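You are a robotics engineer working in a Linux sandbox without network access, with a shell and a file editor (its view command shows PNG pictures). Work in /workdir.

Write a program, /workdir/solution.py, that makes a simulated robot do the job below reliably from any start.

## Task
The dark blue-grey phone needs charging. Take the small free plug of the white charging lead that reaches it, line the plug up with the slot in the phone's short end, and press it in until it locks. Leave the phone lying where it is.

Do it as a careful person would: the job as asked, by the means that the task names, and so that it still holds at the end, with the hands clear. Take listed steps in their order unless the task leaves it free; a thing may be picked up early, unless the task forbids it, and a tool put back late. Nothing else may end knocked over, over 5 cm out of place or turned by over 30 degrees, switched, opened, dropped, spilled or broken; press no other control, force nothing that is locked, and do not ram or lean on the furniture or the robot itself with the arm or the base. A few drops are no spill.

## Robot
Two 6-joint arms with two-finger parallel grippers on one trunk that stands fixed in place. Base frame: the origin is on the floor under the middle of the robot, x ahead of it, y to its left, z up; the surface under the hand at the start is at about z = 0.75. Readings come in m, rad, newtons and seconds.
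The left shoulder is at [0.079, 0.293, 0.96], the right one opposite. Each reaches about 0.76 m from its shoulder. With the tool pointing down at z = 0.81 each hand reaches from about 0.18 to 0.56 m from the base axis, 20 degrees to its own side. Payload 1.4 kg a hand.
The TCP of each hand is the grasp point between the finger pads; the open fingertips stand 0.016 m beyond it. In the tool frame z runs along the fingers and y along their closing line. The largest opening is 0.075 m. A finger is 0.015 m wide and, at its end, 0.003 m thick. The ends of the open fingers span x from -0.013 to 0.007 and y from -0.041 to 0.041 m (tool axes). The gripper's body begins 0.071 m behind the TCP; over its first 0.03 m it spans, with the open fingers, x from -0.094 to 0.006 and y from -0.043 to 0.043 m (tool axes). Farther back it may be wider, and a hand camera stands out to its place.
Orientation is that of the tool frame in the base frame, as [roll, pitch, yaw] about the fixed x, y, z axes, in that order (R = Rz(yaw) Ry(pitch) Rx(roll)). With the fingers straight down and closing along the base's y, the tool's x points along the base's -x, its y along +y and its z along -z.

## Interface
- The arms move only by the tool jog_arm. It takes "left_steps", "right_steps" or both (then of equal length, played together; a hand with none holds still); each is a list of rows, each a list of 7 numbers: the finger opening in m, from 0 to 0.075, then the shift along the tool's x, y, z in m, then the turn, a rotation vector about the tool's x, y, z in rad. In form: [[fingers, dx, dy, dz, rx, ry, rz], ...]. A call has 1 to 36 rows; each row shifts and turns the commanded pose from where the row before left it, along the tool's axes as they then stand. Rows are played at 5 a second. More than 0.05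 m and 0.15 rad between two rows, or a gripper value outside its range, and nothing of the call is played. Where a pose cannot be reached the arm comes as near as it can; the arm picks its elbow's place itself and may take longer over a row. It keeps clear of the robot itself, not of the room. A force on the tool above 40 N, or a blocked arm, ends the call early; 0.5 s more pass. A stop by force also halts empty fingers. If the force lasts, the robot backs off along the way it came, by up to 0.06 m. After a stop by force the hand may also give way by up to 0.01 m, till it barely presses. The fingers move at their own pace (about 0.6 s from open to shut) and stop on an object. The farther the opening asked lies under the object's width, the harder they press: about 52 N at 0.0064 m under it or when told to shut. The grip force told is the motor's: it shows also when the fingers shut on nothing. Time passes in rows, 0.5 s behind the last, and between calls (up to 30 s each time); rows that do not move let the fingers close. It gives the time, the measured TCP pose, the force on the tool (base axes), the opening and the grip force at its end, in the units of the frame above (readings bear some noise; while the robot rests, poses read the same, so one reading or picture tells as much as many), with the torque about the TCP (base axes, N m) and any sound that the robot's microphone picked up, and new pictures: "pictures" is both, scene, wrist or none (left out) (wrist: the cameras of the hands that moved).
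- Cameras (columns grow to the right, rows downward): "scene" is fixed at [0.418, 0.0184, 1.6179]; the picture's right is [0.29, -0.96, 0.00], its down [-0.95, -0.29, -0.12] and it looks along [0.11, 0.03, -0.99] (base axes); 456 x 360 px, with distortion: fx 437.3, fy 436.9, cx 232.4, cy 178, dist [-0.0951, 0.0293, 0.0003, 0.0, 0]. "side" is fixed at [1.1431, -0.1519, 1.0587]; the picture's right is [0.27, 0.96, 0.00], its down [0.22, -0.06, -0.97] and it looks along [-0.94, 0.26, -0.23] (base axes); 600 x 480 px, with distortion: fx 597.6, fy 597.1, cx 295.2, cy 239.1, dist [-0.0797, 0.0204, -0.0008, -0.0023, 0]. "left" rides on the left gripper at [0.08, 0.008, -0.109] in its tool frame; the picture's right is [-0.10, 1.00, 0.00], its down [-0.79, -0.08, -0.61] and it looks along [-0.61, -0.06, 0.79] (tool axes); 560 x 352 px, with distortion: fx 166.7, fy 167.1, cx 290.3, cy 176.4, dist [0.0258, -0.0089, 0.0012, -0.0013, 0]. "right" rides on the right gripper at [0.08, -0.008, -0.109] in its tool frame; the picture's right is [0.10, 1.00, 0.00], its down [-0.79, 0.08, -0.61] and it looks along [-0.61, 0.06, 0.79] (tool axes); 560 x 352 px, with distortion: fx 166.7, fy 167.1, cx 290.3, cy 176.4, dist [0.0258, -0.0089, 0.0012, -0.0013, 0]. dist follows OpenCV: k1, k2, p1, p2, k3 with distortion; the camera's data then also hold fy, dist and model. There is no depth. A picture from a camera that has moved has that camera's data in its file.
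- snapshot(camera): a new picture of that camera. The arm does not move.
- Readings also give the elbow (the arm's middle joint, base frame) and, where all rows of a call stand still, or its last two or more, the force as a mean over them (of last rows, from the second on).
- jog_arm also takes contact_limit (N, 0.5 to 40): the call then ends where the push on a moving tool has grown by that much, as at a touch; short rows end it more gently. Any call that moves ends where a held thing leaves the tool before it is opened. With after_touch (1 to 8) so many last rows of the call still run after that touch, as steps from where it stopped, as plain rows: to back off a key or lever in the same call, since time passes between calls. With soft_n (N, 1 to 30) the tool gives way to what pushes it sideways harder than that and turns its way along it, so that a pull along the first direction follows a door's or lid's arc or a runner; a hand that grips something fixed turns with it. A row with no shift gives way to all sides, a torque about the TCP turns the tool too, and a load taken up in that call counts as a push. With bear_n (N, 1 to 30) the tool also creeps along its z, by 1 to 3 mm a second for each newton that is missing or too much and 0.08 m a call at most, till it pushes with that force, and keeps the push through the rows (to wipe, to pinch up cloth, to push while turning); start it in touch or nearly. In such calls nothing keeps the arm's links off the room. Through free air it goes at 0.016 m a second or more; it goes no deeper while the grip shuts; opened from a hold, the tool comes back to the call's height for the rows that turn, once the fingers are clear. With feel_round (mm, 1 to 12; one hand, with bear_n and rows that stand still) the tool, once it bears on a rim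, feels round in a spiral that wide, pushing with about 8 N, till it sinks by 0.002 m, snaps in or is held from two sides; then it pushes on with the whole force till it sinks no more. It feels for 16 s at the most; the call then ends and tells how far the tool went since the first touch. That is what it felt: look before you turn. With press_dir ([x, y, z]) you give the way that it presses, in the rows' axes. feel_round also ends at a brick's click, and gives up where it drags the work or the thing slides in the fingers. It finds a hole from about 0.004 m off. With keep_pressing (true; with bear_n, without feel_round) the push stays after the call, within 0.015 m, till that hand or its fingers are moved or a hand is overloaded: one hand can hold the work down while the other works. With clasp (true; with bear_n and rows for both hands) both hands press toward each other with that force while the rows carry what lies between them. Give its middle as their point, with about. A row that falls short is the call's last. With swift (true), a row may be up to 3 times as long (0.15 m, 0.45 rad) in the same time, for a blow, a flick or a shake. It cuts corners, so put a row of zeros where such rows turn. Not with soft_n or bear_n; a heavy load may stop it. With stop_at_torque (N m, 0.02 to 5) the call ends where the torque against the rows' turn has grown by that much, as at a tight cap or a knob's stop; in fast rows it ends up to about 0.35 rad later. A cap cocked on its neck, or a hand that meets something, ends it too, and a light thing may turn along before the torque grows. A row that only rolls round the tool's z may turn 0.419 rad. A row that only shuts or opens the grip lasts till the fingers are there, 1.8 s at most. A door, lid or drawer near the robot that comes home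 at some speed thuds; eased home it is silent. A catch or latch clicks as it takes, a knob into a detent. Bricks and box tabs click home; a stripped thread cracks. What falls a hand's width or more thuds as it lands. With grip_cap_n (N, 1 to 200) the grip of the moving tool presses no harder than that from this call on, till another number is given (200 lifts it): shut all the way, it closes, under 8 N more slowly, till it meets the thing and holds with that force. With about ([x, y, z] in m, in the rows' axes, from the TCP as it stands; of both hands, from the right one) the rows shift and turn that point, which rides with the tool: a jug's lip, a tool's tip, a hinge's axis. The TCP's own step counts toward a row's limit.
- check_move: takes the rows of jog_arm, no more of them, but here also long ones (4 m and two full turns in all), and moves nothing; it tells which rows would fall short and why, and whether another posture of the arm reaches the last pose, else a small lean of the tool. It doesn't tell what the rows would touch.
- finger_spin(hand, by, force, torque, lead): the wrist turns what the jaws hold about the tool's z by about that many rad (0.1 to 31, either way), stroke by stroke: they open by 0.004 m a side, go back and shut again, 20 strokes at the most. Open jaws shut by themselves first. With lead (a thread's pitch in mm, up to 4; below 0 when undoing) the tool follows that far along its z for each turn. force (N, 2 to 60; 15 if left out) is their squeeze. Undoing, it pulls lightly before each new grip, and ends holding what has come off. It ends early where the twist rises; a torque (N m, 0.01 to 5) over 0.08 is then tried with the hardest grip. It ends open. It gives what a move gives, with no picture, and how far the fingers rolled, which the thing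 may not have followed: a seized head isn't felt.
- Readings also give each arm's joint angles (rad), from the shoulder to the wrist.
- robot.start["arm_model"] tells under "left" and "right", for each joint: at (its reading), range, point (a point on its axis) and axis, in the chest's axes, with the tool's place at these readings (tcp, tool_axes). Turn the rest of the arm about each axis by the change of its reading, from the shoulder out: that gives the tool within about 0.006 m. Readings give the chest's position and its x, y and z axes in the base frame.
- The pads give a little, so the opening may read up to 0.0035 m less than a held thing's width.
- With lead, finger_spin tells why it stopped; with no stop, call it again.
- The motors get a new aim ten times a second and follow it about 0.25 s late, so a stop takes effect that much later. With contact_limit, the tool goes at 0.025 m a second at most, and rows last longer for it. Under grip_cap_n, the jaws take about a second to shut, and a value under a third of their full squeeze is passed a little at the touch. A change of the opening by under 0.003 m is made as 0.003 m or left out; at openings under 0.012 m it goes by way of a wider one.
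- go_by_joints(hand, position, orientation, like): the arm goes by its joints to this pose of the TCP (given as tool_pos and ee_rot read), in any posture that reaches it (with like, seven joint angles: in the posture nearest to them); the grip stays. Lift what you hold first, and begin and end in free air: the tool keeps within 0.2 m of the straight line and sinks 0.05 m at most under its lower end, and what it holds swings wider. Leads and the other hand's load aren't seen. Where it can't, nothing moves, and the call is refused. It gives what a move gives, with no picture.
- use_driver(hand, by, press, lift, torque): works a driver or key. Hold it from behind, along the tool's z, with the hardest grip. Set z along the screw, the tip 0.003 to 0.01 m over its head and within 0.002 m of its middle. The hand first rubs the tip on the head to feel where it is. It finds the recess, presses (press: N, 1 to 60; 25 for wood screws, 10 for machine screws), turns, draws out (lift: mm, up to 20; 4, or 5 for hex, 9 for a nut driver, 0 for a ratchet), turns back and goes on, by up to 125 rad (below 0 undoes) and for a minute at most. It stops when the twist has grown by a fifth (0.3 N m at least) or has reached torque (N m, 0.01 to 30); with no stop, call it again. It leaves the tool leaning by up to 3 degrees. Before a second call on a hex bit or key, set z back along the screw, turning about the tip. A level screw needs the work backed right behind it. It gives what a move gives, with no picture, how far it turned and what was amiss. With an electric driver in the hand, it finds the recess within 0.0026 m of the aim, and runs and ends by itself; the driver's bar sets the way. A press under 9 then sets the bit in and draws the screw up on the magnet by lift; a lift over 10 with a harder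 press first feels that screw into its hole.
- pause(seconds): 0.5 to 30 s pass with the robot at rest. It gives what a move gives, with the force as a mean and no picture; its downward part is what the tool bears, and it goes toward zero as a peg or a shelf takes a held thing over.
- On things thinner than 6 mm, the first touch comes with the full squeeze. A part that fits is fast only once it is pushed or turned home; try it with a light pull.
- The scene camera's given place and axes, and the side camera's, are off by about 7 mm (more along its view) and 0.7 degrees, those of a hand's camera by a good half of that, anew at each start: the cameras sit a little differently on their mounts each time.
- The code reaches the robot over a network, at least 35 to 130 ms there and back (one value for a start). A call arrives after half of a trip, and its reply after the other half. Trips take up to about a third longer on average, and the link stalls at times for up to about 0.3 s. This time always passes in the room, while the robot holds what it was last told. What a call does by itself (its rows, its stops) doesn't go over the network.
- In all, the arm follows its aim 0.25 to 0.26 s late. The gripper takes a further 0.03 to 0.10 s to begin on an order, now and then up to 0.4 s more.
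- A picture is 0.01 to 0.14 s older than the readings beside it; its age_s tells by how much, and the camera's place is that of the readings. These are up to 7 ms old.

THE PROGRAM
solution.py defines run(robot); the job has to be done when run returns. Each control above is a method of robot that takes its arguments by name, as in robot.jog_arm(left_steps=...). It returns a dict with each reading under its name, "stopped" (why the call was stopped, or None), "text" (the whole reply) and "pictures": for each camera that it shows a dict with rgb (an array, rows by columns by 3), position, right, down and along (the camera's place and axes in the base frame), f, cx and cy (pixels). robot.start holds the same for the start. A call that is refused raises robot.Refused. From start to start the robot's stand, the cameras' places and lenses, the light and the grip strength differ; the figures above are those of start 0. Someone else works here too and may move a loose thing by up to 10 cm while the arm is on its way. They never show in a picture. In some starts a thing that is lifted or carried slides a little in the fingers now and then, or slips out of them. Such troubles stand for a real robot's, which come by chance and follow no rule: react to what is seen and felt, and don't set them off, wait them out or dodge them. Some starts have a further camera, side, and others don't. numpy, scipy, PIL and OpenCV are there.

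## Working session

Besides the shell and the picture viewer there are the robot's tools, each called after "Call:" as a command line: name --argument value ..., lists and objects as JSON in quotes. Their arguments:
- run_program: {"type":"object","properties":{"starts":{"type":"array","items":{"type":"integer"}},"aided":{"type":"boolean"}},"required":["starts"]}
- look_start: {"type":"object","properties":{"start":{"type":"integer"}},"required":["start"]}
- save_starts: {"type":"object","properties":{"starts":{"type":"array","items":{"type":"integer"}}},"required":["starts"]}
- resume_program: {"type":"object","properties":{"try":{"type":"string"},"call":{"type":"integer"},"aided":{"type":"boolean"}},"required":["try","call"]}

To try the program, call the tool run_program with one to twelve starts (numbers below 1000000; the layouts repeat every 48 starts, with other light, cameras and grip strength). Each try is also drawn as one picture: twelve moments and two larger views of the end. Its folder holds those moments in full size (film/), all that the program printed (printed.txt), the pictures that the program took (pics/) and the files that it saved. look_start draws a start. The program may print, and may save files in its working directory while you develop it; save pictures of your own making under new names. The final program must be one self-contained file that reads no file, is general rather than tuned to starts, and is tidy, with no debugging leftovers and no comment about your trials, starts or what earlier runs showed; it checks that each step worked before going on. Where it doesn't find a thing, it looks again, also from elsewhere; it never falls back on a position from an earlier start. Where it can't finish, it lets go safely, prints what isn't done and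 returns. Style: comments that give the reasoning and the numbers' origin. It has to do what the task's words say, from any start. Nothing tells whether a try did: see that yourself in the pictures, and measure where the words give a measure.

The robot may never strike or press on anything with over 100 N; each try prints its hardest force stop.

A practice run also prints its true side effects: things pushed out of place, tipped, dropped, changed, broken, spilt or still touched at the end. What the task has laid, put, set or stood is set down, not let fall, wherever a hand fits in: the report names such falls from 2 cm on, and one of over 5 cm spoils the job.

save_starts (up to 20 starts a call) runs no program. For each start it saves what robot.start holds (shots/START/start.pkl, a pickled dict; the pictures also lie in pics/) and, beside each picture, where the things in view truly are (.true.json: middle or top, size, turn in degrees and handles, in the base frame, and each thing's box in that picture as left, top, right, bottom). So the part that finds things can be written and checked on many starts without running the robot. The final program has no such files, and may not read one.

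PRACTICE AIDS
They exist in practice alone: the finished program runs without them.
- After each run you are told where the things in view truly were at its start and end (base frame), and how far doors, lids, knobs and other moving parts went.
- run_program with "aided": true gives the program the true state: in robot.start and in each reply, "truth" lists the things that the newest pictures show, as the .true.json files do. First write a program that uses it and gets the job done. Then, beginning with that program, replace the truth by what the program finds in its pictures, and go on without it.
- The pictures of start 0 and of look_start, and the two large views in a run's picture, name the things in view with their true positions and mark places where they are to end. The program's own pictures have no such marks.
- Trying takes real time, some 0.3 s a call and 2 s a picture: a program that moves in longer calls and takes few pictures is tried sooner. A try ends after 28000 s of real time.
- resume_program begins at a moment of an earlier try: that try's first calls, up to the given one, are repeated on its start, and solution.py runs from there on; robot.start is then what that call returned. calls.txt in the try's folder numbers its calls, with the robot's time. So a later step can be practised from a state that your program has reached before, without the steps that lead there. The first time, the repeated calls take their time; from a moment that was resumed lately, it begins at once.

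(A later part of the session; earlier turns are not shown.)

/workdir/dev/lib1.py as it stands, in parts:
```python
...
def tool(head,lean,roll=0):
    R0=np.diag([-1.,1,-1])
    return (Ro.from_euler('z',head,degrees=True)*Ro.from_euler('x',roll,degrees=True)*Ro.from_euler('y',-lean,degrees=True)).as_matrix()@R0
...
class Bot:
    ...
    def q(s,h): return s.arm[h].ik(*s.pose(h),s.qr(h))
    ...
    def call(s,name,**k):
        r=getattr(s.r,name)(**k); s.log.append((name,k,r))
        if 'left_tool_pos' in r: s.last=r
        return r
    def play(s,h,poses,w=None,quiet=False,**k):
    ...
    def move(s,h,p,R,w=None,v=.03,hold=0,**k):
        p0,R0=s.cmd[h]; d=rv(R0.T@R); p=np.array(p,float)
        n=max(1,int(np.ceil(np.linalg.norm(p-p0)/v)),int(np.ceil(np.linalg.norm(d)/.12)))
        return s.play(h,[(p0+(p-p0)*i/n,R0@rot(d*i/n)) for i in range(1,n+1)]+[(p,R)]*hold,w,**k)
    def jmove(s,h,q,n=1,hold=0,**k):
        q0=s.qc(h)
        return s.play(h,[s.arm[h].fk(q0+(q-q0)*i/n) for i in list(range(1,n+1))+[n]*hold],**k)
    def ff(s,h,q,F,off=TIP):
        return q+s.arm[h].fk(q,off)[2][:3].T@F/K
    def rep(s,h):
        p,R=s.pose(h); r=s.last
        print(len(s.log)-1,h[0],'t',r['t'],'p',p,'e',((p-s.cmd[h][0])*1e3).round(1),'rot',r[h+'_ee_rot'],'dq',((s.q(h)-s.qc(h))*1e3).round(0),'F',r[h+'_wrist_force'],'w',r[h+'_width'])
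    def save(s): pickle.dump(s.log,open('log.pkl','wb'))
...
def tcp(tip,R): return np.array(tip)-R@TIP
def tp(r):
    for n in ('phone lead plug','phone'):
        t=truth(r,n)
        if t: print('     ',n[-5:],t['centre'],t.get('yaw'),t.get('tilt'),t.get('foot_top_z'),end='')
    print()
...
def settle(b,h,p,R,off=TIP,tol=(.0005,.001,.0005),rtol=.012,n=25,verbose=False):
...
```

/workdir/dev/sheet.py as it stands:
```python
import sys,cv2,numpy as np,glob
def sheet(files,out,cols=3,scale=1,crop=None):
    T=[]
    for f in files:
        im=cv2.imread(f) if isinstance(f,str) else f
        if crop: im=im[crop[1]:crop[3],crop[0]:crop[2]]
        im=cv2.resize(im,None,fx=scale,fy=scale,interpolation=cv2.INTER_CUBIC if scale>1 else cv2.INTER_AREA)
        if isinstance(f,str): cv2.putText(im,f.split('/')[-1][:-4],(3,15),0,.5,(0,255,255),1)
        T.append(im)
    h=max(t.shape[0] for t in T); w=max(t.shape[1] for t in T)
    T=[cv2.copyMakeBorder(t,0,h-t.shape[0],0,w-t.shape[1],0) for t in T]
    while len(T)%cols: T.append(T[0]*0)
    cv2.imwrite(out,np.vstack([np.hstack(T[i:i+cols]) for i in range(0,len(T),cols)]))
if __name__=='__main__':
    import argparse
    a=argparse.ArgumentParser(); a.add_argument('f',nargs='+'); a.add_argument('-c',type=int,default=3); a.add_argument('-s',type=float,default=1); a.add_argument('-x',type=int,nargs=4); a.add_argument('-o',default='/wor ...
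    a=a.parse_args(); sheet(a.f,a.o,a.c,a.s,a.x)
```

View /workdir/view/a.png

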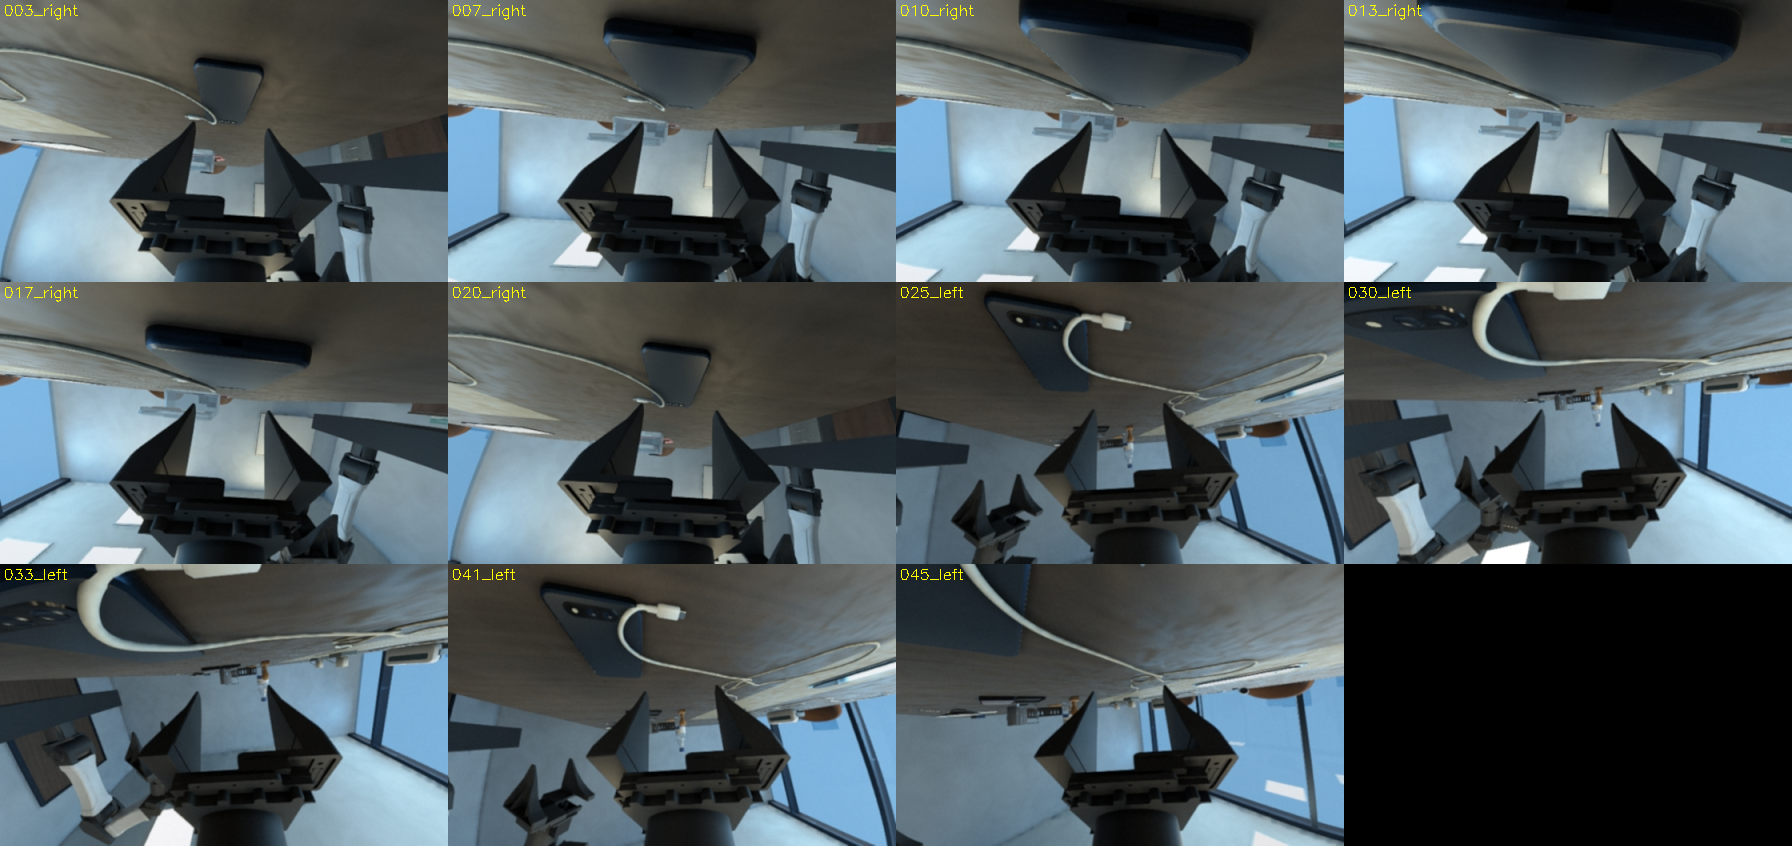

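```bash
cd /workdir; python3 - <<'E'
import cv2,numpy as np,sys
sys.path.insert(0,'dev')
from sheet import sheet
def g(f,x,y,w,h,s,ga=.45,k=1.3):
    im=cv2.imread('runs/013_start9/pics/'+f)[y:y+h,x:x+w]
    return cv2.resize(np.clip(k*255*(im/255.)**ga,0,255).astype(np.uint8),None,fx=s,fy=s,interpolation=cv2.INTER_CUBIC)
sheet([g('017_right.png',170,40,230,85,4),g('010_right.png',140,0,306,113,3),g('041_left.png',190,30,115,50,8,.8,1),g('025_left.png',190,20,115,50,8,.8,1)],'view/a.png',2)
E
```

```text
(no output)
```

View /workdir/view/a.png

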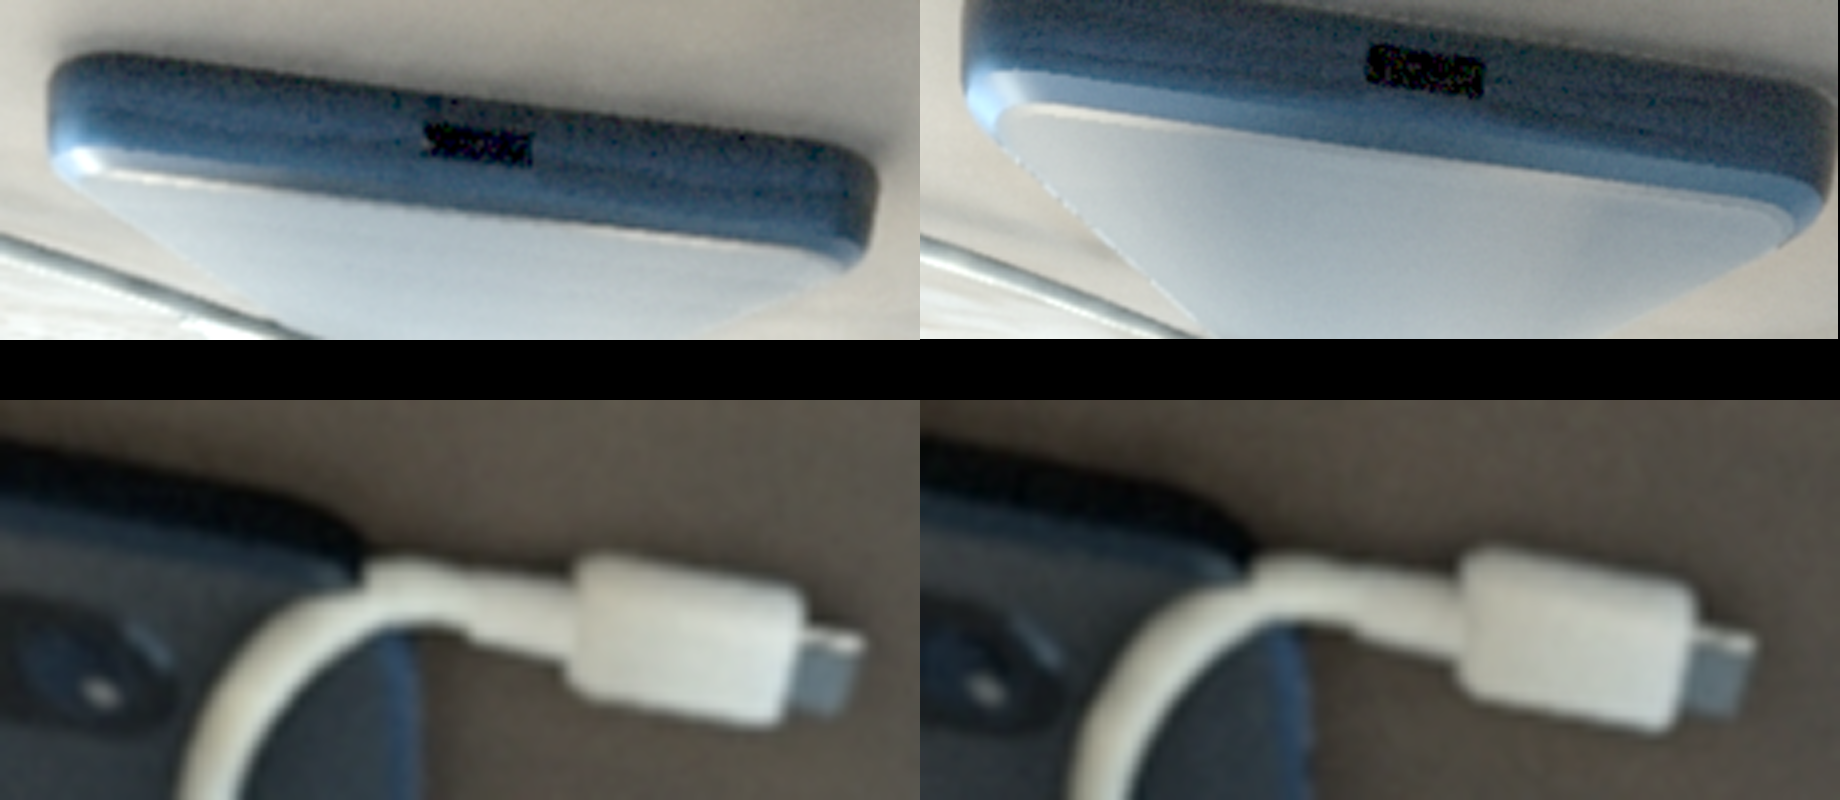

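```bash
cd /workdir
cat > dev/e10.py <<'E'
def run(robot):
    ph=np.array([.53,.013,.754])
    R=tool(90,40); g=np.array([ph[0],ph[1]-.073-.035,.755]); RL=tool(15,35)
    b=Bot(robot,{'right':(tcp(g,R),R),'left':(tcp([.45,.22,.88],RL),RL)})
    try:
        RL=tool(-85,42); h=np.array([ph[0],ph[1]+.045,.759])
        b.move('left',tcp(h+[0,0,.05],RL),RL,.012)
        b.move('left',tcp(h+[0,0,-.012],RL),RL,v=.01)
        ql=b.q('left')
        b.jmove('left',b.ff('left',ql,np.array([0,-5,-18.])),8,2)
        R=tool(89,38); A=b.arm['right']
        t=np.array([.5295,-.0721,.7566])
        settle(b,'right',t+[0,-.005,.002],R,tol=(.001,.002,.001))
        t[1]+=.002
        settle(b,'right',t,R,tol=(.0004,.001,.0004)); tp(b.call('snapshot',camera='right')); b.rep('right')
        for k in range(2):
            r=b.play('right',[b.cmd['right']]*10,bear_n=16,feel_round=3,press_dir=[float(x) for x in R.T@[0,1.,0]],pictures='wrist'); b.rep('left'); tp(r)
        tp(b.call('snapshot',camera='side'))
    finally: b.save()
E
cat dev/lib1.py dev/e10.py > solution.py
```

```text
(no output)
```

Call:
resume_program --try "006_start9" --call 37 --aided true

```text
start 9: the program ran to its end; ended at 142 s after 28 calls; force stops 0; side effects: phone is still touched; phone lead plug is still touched; picture: runs/014_start9/film.png
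truly, at the start (base frame, m): phone lead plug middle [0.59, 0.08, 0.753], turned -90.0 degrees; phone middle [0.53, 0.013, 0.754], turned -180.0 degrees; ink pad middle [0.534, -0.447, 0.757], turned -94.0 degrees
truly, at the end (base frame, m): phone lead plug middle [0.531, -0.075, 0.758], turned -8.0 degrees; phone middle [0.53, 0.014, 0.754], turned -179.0 degrees; phone lead middle [0.818, -0.168, 0.755]; storage box lid middle [0.687, 0.366, 0.827], turned to 182.3 degrees (shut 0.0, open 182.0); ink pad middle [0.534, -0.447, 0.757], turned -94.0 degrees; ink pad lid middle [0.61, -0.453, 0.753], turned to 179.5 degrees (shut 0.0, open 180.0); rubber stamp middle [0.75, -0.43, 0.789], turned -82.0 degrees
truly, parts that move: storage box lid turns from 0 (shut) to 182 (open) degrees: 182.3 at the start, 182.3 to 182.3 on the way, 182.3 at the end; ink pad lid turns from 0 (shut) to 180 (open) degrees: 179.5 at the start, 179.5 to 179.5 on the way, 179.5 at the end
1 l t 84.2 p [0.5301 0.069  0.8274] e [0.7 4.  3.2] rot [3.129, 0.729, 1.662] dq [ -5. -18.  20. -12.   9.   5.] F [-6.9, 2.1, 0.5] w 0.0119
2 l t 86.2 p [0.5332 0.0657 0.7741] e [ 3.8  0.7 11.9] rot [3.124, 0.733, 1.655] dq [ -2. -23.  -5.  13.   7.   6.] F [0.2, 0.3, 4.8] w 0.0119
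3 l t 88.8 p [0.5305 0.0661 0.7708] e [ 59.8 -15.1  69. ] rot [3.133, 0.724, 1.659] dq [ -27. -107.  -54.  -72.  -48.   -5.] F [-1.8, 4.8, 17.5] w 0.0116
  settled 14 [-0.4  0.1  0.1  2.2  0.4  2.1]
  settled 7 [ 0.1  0.2 -0.2  3.2 -2.9  1.5]
       plug [0.531, -0.079, 0.754] 0.0 90 [0.751, 0.757]      phone [0.53, 0.012, 0.754] -180.0 90 [0.75, 0.759]
25 r t 106.3 p [ 0.5293 -0.0762  0.7725] e [ 2.  -1.1  3.7] rot [3.138, 0.66, -1.592] dq [-2. -6. -5.  5.  4.  3.] F [3.1, -0.1, 1.1] w 0.0107
26 r t 124.9 p [ 0.5285 -0.0653  0.7753] e [1.2 9.8 6.5] rot [3.08, 0.469, -1.719] dq [  71.   81. -231.  196.  189.  153.] F [-12.6, -14.5, 0.8] w 0.0107
   TXT the right tool went since the first touch: [0.0001, 0.0032, 0.0024]
26 l t 124.9 p [0.5302 0.0655 0.7709] e [ 59.5 -15.7  69.1] rot [3.136, 0.728, 1.659] dq [ -27. -106.  -56.  -71.  -53.   -6.] F [-1.0, 4.9, 17.9] w 0.0116
       plug [0.53, -0.077, 0.757] -6.0 79 [0.751, 0.764]      phone [0.53, 0.012, 0.754] -180.0 90 [0.75, 0.759]
27 r t 141.7 p [ 0.5286 -0.0608  0.7746] e [ 1.3 14.3  5.8] rot [3.126, 0.438, -1.728] dq [  96.   56. -181.  135.  248.  198.] F [4.2, -10.6, 8.7] w 0.0107
   TXT the right tool went since the first touch: [0.0002, 0.0029, 0.0005]
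27 l t 141.7 p [0.5307 0.0673 0.7709] e [ 60.  -13.9  69.1] rot [3.138, 0.725, 1.665] dq [ -30. -106.  -56.  -68.  -51.   -5.] F [-0.5, 4.8, 18.1] w 0.0116
       plug [0.531, -0.075, 0.758] -8.0 77 [0.751, 0.765]      phone [0.53, 0.014, 0.754] -179.0 90 [0.75, 0.759]
       plug [0.531, -0.075, 0.758] -8.0 77 [0.751, 0.765]      phone [0.53, 0.014, 0.754] -179.0 90 [0.75, 0.759]
```

```bash
cd /workdir; echo ------; cat dev/lib1.py; echo ------; cat dev/e10.py; ls runs dev
```

```text
------
import numpy as np, pickle, cv2, time
from scipy.spatial.transform import Rotation as Ro
np.set_printoptions(precision=4,suppress=True,linewidth=200)
K=np.array([80,80,80,10,10,10.]); TIP=np.array([.005,0,.016])
def tool(head,lean,roll=0):
    R0=np.diag([-1.,1,-1])
    return (Ro.from_euler('z',head,degrees=True)*Ro.from_euler('x',roll,degrees=True)*Ro.from_euler('y',-lean,degrees=True)).as_matrix()@R0
def rv(R): return Ro.from_matrix(R).as_rotvec()
def rot(v): return cv2.Rodrigues(np.asarray(v,float))[0]
class Arm:
    def __init__(s, start, hand):
        m=start['arm_model'][hand]
        C=np.array(start['chest axes']).T; c=np.array(start['chest position'])
        C=np.eye(3); c=np.array([0,0,.96])
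        k=[i for i in range(7) if np.linalg.norm(m['axis'][i])>.5]
        s.k=k
        s.at=np.array(m['at'])[k]; s.rng=np.array(m['range'])[k]
        s.pt=np.array(m['point'])[k]@C.T+c; s.ax=np.array(m['axis'])[k]@C.T
        s.ax/=np.linalg.norm(s.ax,axis=1)[:,None]
        s.p=C@np.array(m['tcp'])+c; s.R=Ro.from_matrix(C@np.array(m['tool_axes']).T).as_matrix()
    def fk(s,q,off=None):
        R=np.eye(3); t=np.zeros(3); P=[];A=[]
        for a,p,d in zip(s.ax,s.pt,np.asarray(q)-s.at):
            P.append(R@p+t);A.append(R@a)
            Q=rot(a*d)
            t=t+R@(p-Q@p); R=R@Q
        p,R=R@s.p+t,R@s.R
        if off is None: return p,R
        A=np.array(A); p=p+R@off
        return p,R,np.r_[np.cross(A,p-np.array(P)).T,A.T]
    def ik(s,p,R,q):
        q=np.array(q,float)
        for i in range(60):
            a,B,J=s.fk(q,np.zeros(3)); e=np.r_[p-a,rv(R@B.T)]
            if np.abs(e).max()<1e-6: break
            d=np.linalg.solve(J.T@J+1e-6*np.eye(6),J.T@e); q=q+d*min(1,.3/np.abs(d).max()); q[2]=max(q[2],.26)
        return q
class Bot:
    def __init__(s,robot,cmd=None):
        s.r=robot; s.last=robot.start; s.log=[('start',None,robot.start)]
        s.cmd=cmd or {h:s.pose(h) for h in ('left','right')}
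        s.arm={h:Arm(robot.start,h) for h in s.cmd}
        s.w={h:robot.start[h+'_width'] if robot.start[h+'_grip_force']<10 else 0. for h in ('left','right')}
    def pose(s,h):
        return np.array(s.last[h+'_tool_pos']),Ro.from_euler('xyz',s.last[h+'_ee_rot']).as_matrix()
    def qr(s,h): return np.array(s.last[h+'_joint angles'])[s.arm[h].k]
    def q(s,h): return s.arm[h].ik(*s.pose(h),s.qr(h))
    def qc(s,h): return s.arm[h].ik(*s.cmd[h],s.qr(h))
    def call(s,name,**k):
        r=getattr(s.r,name)(**k); s.log.append((name,k,r))
        if 'left_tool_pos' in r: s.last=r
        return r
    def play(s,h,poses,w=None,quiet=False,**k):
        if w is not None: s.w[h]=w
        rows=[]; p0,R0=s.cmd[h]
        for p,R in poses:
            rows.append([float(x) for x in (s.w[h],*(R0.T@(p-p0)),*rv(R0.T@R))]); p0,R0=p,R
        s.cmd[h]=(p0,R0)
        r=s.call('jog_arm',**{h+'_steps':rows},**k)
        if not quiet: s.rep(h)
        if r['stopped']: print('   STOP',r['stopped'])
        for l in r['text'].split('\n'):
            if not l.startswith(('left_','right_','chest','t:','left joints','right joints','stop')): print('   TXT',l)
        return r
    def move(s,h,p,R,w=None,v=.03,hold=0,**k):
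        p0,R0=s.cmd[h]; d=rv(R0.T@R); p=np.array(p,float)
        n=max(1,int(np.ceil(np.linalg.norm(p-p0)/v)),int(np.ceil(np.linalg.norm(d)/.12)))
        return s.play(h,[(p0+(p-p0)*i/n,R0@rot(d*i/n)) for i in range(1,n+1)]+[(p,R)]*hold,w,**k)
    def jmove(s,h,q,n=1,hold=0,**k):
        q0=s.qc(h)
        return s.play(h,[s.arm[h].fk(q0+(q-q0)*i/n) for i in list(range(1,n+1))+[n]*hold],**k)
    def ff(s,h,q,F,off=TIP):
        return q+s.arm[h].fk(q,off)[2][:3].T@F/K
    def rep(s,h):
        p,R=s.pose(h); r=s.last
        print(len(s.log)-1,h[0],'t',r['t'],'p',p,'e',((p-s.cmd[h][0])*1e3).round(1),'rot',r[h+'_ee_rot'],'dq',((s.q(h)-s.qc(h))*1e3).round(0),'F',r[h+'_wrist_force'],'w',r[h+'_width'])
    def save(s): pickle.dump(s.log,open('log.pkl','wb'))
def truth(r,name):
    for t in r.get('truth',[]):
        if t['name']==name: return t
def tcp(tip,R): return np.array(tip)-R@TIP
def tp(r):
    for n in ('phone lead plug','phone'):
        t=truth(r,n)
        if t: print('     ',n[-5:],t['centre'],t.get('yaw'),t.get('tilt'),t.get('foot_top_z'),end='')
    print()
def extra(r):
    print('   TXT',[l for l in r['text'].split('\n') if not l.startswith(('left','right','chest','t:'))],[k for k in r if not k.startswith(('left','right','chest'))])
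PLAY=np.array([.004,.014,.004,.003,.007,.004])
def settle(b,h,p,R,off=TIP,tol=(.0005,.001,.0005),rtol=.012,n=25,verbose=False):
    A=b.arm[h]
    for i in range(n):
        q=b.q(h); qc=b.qc(h); a,B,J=A.fk(q,off); e=np.r_[p-a,rv(R@B.T)]
        if verbose: print('    ',i,(e*1e3).round(1),((q-qc)*1e3).round(0))
        if np.all(np.abs(e[:3])<tol) and np.abs(e[3:]).max()<rtol: break
        d=np.linalg.solve(J,e)
        if abs(d[1])<.008:
            W=np.r_[1,1,1,.06,.06,.06]; use=[0,2,3,4,5]
            d=np.zeros(6); d[use]=np.linalg.lstsq(J[:,use]*W[:,None],e*W,rcond=None)[0]
            new=qc+.8*d; new[1]=q[1]+np.clip(qc[1]-q[1],-.006,.006)
        else:
            new=qc+.8*d
            s=np.sign(d[1]); new[1]=s*max(s*new[1],s*(q[1]+d[1])+PLAY[1])
        b.jmove(h,new,1,quiet=True)
    print('  settled',i,(e*1e3).round(1))
------
def run(robot):
    ph=np.array([.53,.013,.754])
    R=tool(90,40); g=np.array([ph[0],ph[1]-.073-.035,.755]); RL=tool(15,35)
    b=Bot(robot,{'right':(tcp(g,R),R),'left':(tcp([.45,.22,.88],RL),RL)})
    try:
        RL=tool(-85,42); h=np.array([ph[0],ph[1]+.045,.759])
        b.move('left',tcp(h+[0,0,.05],RL),RL,.012)
        b.move('left',tcp(h+[0,0,-.012],RL),RL,v=.01)
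        ql=b.q('left')
        b.jmove('left',b.ff('left',ql,np.array([0,-5,-18.])),8,2)
        R=tool(89,38); A=b.arm['right']
        t=np.array([.5295,-.0721,.7566])
        settle(b,'right',t+[0,-.005,.002],R,tol=(.001,.002,.001))
        t[1]+=.002
        settle(b,'right',t,R,tol=(.0004,.001,.0004)); tp(b.call('snapshot',camera='right')); b.rep('right')
        for k in range(2):
            r=b.play('right',[b.cmd['right']]*10,bear_n=16,feel_round=3,press_dir=[float(x) for x in R.T@[0,1.,0]],pictures='wrist'); b.rep('left'); tp(r)
        tp(b.call('snapshot',camera='side'))
    finally: b.save()
dev:
e1.py
e10.py
e2.py
e3.py
e4.py
e5.py
e6.py
e7.py
e8.py
e9.py
kin.py
lib0.py
lib1.py
lst.py
mont.py
plot.py
sheet.py
stiff.py
stiff2.py
viz.py

runs:
004_start9
005_start9
006_start9
007_start9
008_start9
009_start9
010_start9
011_start9
012_start9
013_start9
014_start9
```

```bash
cd /workdir; cat dev/e8.py; echo -----; cat dev/e9.py; echo -----; cat dev/viz.py; echo ----; cat dev/sheet.py; echo; cat dev/kin.py | head -80
```

```text
def run(robot):
    ph=np.array([.53,.013,.754])
    R=tool(90,40); g=np.array([ph[0],ph[1]-.073-.035,.755]); RL=tool(15,35)
    b=Bot(robot,{'right':(tcp(g,R),R),'left':(tcp([.45,.22,.88],RL),RL)})
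    try:
        RL=tool(-85,42); h=np.array([ph[0],ph[1]+.045,.759])
        b.move('left',tcp(h+[0,0,.05],RL),RL,.012)
        b.move('left',tcp(h+[0,0,-.012],RL),RL,v=.01)
        ql=b.q('left')
        b.jmove('left',b.ff('left',ql,np.array([0,-5,-18.])),8,2)
        R=tool(89,38); A=b.arm['right']
        t=np.array([.5295,-.0721,.7566])
        settle(b,'right',t+[0,-.005,.002],R,tol=(.001,.002,.001))
        t[1]+=.002
        settle(b,'right',t,R,tol=(.0004,.001,.0004)); tp(b.call('snapshot',camera='right'))
        off=TIP+R.T@[0,.01,.003]
        bias=b.qc('right')-b.q('right'); q=b.q('right'); p0,R0=b.pose('right'); y0=p0[1]
        for F in [(0,1,0),(0,2,0),(0,3,0),(1,3,0),(2,3,0),(3,3,0),(2,3,1),(2,3,-1),(1,3,2),(1,3,-2),(-1,3,0),(-2,3,0),(0,4,0),(0,6,0),(0,8,0),(0,10,0),(0,12,0),(0,14,0),(0,16,0),(0,18,0)]:
            y=b.pose('right')[0][1]+.001
            qh=A.ik(np.array([p0[0],y,p0[2]]),R0,q)
            r=b.jmove('right',b.ff('right',qh,np.array(F,float),off)+bias,2,1,pictures='wrist' if F[1]%4==0 else 'none'); print(F,end=''); tp(r)
            if r['stopped'] or 'click' in r['text']: break
        tp(b.call('snapshot',camera='side'))
    finally: b.save()
-----
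def run(robot):
    b=Bot(robot); ph=np.array([.53,.013,.754]); pl=np.array([.59,.08,.753])
    def cam(h,c,head,lean):
        R=tool(head,lean); p=np.array(c)-R@[.08,.008 if h=='left' else -.008,-.109]
        b.move(h,p,R,.075,v=.03); settle(b,h,p,R,np.zeros(3),tol=(.002,.002,.002),rtol=.03,n=5); b.call('snapshot',camera=h)
    try:
        cam('right',[.53,-.17,.86],90,40)
        cam('right',[.53,-.12,.80],90,58)
        cam('right',[.53,-.10,.785],90,62)
        cam('right',[.53,-.088,.78],90,64)
        cam('right',[.53,-.12,.78],90,64)
        cam('right',[.53,-.17,.86],90,40)
        b.move('right',[.35,-.25,.92],tool(30,20))
        cam('left',[.57,.18,.87],-70,40)
        cam('left',[.58,.13,.795],-80,62)
        cam('left',[.59,.115,.782],-85,66)
        cam('left',[.57,.18,.87],-70,40)
        cam('left',[.56,.11,.82],-45,50)
    finally: b.save()
-----
import cv2,numpy as np,pickle,sys
from scipy.spatial.transform import Rotation as Ro
sys.path.insert(0,'/workdir/dev')
from sheet import sheet
def proj(c,P,R=None,t=None):
    R=np.array([c['right'],c['down'],c['along']]) if R is None else R
    t=c['position'] if t is None else t
    X=(np.atleast_2d(P)-t)@R.T
    x,y=X[:,0]/X[:,2],X[:,1]/X[:,2]; r=x*x+y*y; k1,k2,p1,p2,k3=c['dist']
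    s=1+k1*r+k2*r*r+k3*r**3
    return np.c_[c['f']*(x*s+2*p1*x*y+p2*(r+2*x*x))+c['cx'],c['fy']*(y*s+p1*(r+2*y*y)+2*p2*x*y)+c['cy']]
def box(c,sz,yaw=0):
    E=[]
    R=Ro.from_euler('z',yaw,degrees=True).as_matrix()
    for a in range(3):
        for s1 in(-1,1):
            for s2 in(-1,1):
                p=np.zeros((12,3)); p[:,a]=np.linspace(-1,1,12); p[:,(a+1)%3]=s1; p[:,(a+2)%3]=s2
                E.append((p*np.array(sz)/2)@R.T+c)
    return E
def draw(c,curves,sc=3,crop=None,gamma=.6,R=None,t=None,col=(0,255,0),im=None):
    x0,y0,x1,y1=crop or (0,0,c['rgb'].shape[1],c['rgb'].shape[0])
    if im is None:
        im=(255*(c['rgb'][y0:y1,x0:x1,::-1]/255.)**gamma).astype(np.uint8)
        im=cv2.resize(im,None,fx=sc,fy=sc,interpolation=cv2.INTER_CUBIC)
    for e in curves:
        u=((proj(c,e,R,t)-[x0,y0]+.5)*sc-.5)
        cv2.polylines(im,[np.clip(u*16,-1e6,1e6).astype(np.int32)],False,col,1,cv2.LINE_AA,4)
    return im
----
import sys,cv2,numpy as np,glob
def sheet(files,out,cols=3,scale=1,crop=None):
    T=[]
    for f in files:
        im=cv2.imread(f) if isinstance(f,str) else f
        if crop: im=im[crop[1]:crop[3],crop[0]:crop[2]]
        im=cv2.resize(im,None,fx=scale,fy=scale,interpolation=cv2.INTER_CUBIC if scale>1 else cv2.INTER_AREA)
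        if isinstance(f,str): cv2.putText(im,f.split('/')[-1][:-4],(3,15),0,.5,(0,255,255),1)
        T.append(im)
    h=max(t.shape[0] for t in T); w=max(t.shape[1] for t in T)
    T=[cv2.copyMakeBorder(t,0,h-t.shape[0],0,w-t.shape[1],0) for t in T]
    while len(T)%cols: T.append(T[0]*0)
    cv2.imwrite(out,np.vstack([np.hstack(T[i:i+cols]) for i in range(0,len(T),cols)]))
if __name__=='__main__':
    import argparse
    a=argparse.ArgumentParser(); a.add_argument('f',nargs='+'); a.add_argument('-c',type=int,default=3); a.add_argument('-s',type=float,default=1); a.add_argument('-x',type=int,nargs=4); a.add_argument('-o',default='/workdir/view/a.png')
    a=a.parse_args(); sheet(a.f,a.o,a.c,a.s,a.x)

import numpy as np, pickle
from scipy.spatial.transform import Rotation as Ro
from scipy.optimize import least_squares
class Arm:
    def __init__(s, start, hand):
        m=start['arm_model'][hand]
        C=np.array(start['chest axes']).T; c=np.array(start['chest position'])
        k=[i for i in range(7) if np.linalg.norm(m['axis'][i])>.5]
        s.k=k
        s.at=np.array(m['at'])[k]; s.rng=np.array(m['range'])[k]
        s.pt=np.array(m['point'])[k]@C.T+c; s.ax=np.array(m['axis'])[k]@C.T
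        s.ax/=np.linalg.norm(s.ax,axis=1)[:,None]
        s.p=C@np.array(m['tcp'])+c; s.R=Ro.from_matrix(C@np.array(m['tool_axes']).T).as_matrix()
    def fk(s,q,full=False):
        R=np.eye(3); t=np.zeros(3); P=[];A=[]
        for a,p,d in zip(s.ax,s.pt,np.asarray(q)-s.at):
            P.append(R@p+t);A.append(R@a)
            Q=Ro.from_rotvec(a*d).as_matrix()
            t=t+R@(p-Q@p); R=R@Q
        if full: return R@s.p+t,R@s.R,np.array(P),np.array(A)
        return R@s.p+t,R@s.R
    def ik(s,p,R,q0=None):
        def f(q):
            a,B=s.fk(q); return np.r_[a-p,0.2*Ro.from_matrix(B@R.T).as_rotvec()]
        q0=s.at if q0 is None else q0
        r=least_squares(f,np.clip(q0,s.rng[:,0]+1e-3,s.rng[:,1]-1e-3),bounds=(s.rng[:,0],s.rng[:,1]))
        return r.x,np.linalg.norm(r.fun)
def tool(head,lean,roll=0):
    """head: direction (deg) of tool -x when upright; lean forward; roll about heading"""
    R0=np.diag([-1.,1,-1])
    return (Ro.from_euler('z',head,degrees=True)*Ro.from_euler('x',roll,degrees=True)*Ro.from_euler('y',-lean,degrees=True)).as_matrix()@R0
if __name__=='__main__':
    s=pickle.load(open('shots/0/start.pkl','rb'))
    L,Rr=Arm(s,'left'),Arm(s,'right')
    np.set_printoptions(precision=2,suppress=True,linewidth=200)
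    for ph in [(.58,.063),(.58,.013),(.53,.013),(.53,-.037),(.48,.013)]:
        print('phone',ph)
        for nm,arm,p,h,rl in [('L pick',L,(ph[0]+.058,ph[1]+.067,.765),0,0),('R pick',Rr,(ph[0]+.058,ph[1]+.067,.765),0,0),('R ins',Rr,(ph[0],ph[1]-.095,.765),90,0),('R ins r5',Rr,(ph[0],ph[1]-.095,.765),90,5),('R ins r10',Rr,(ph[0],ph[1]-.095,.765),90,10)]:
            o=[]
            for lean in (0,10,20,30,35,40,45,50):
                q,e=arm.ik(np.array(p),tool(h,lean,rl))
                o.append(f'{lean}:'+(f'el{q[2]:.2f}' if e<1e-4 else f'X{e*1000:.0f}mm'))
            print('  ',nm,' '.join(o),q, tool(h,0,rl)[:,2])
```

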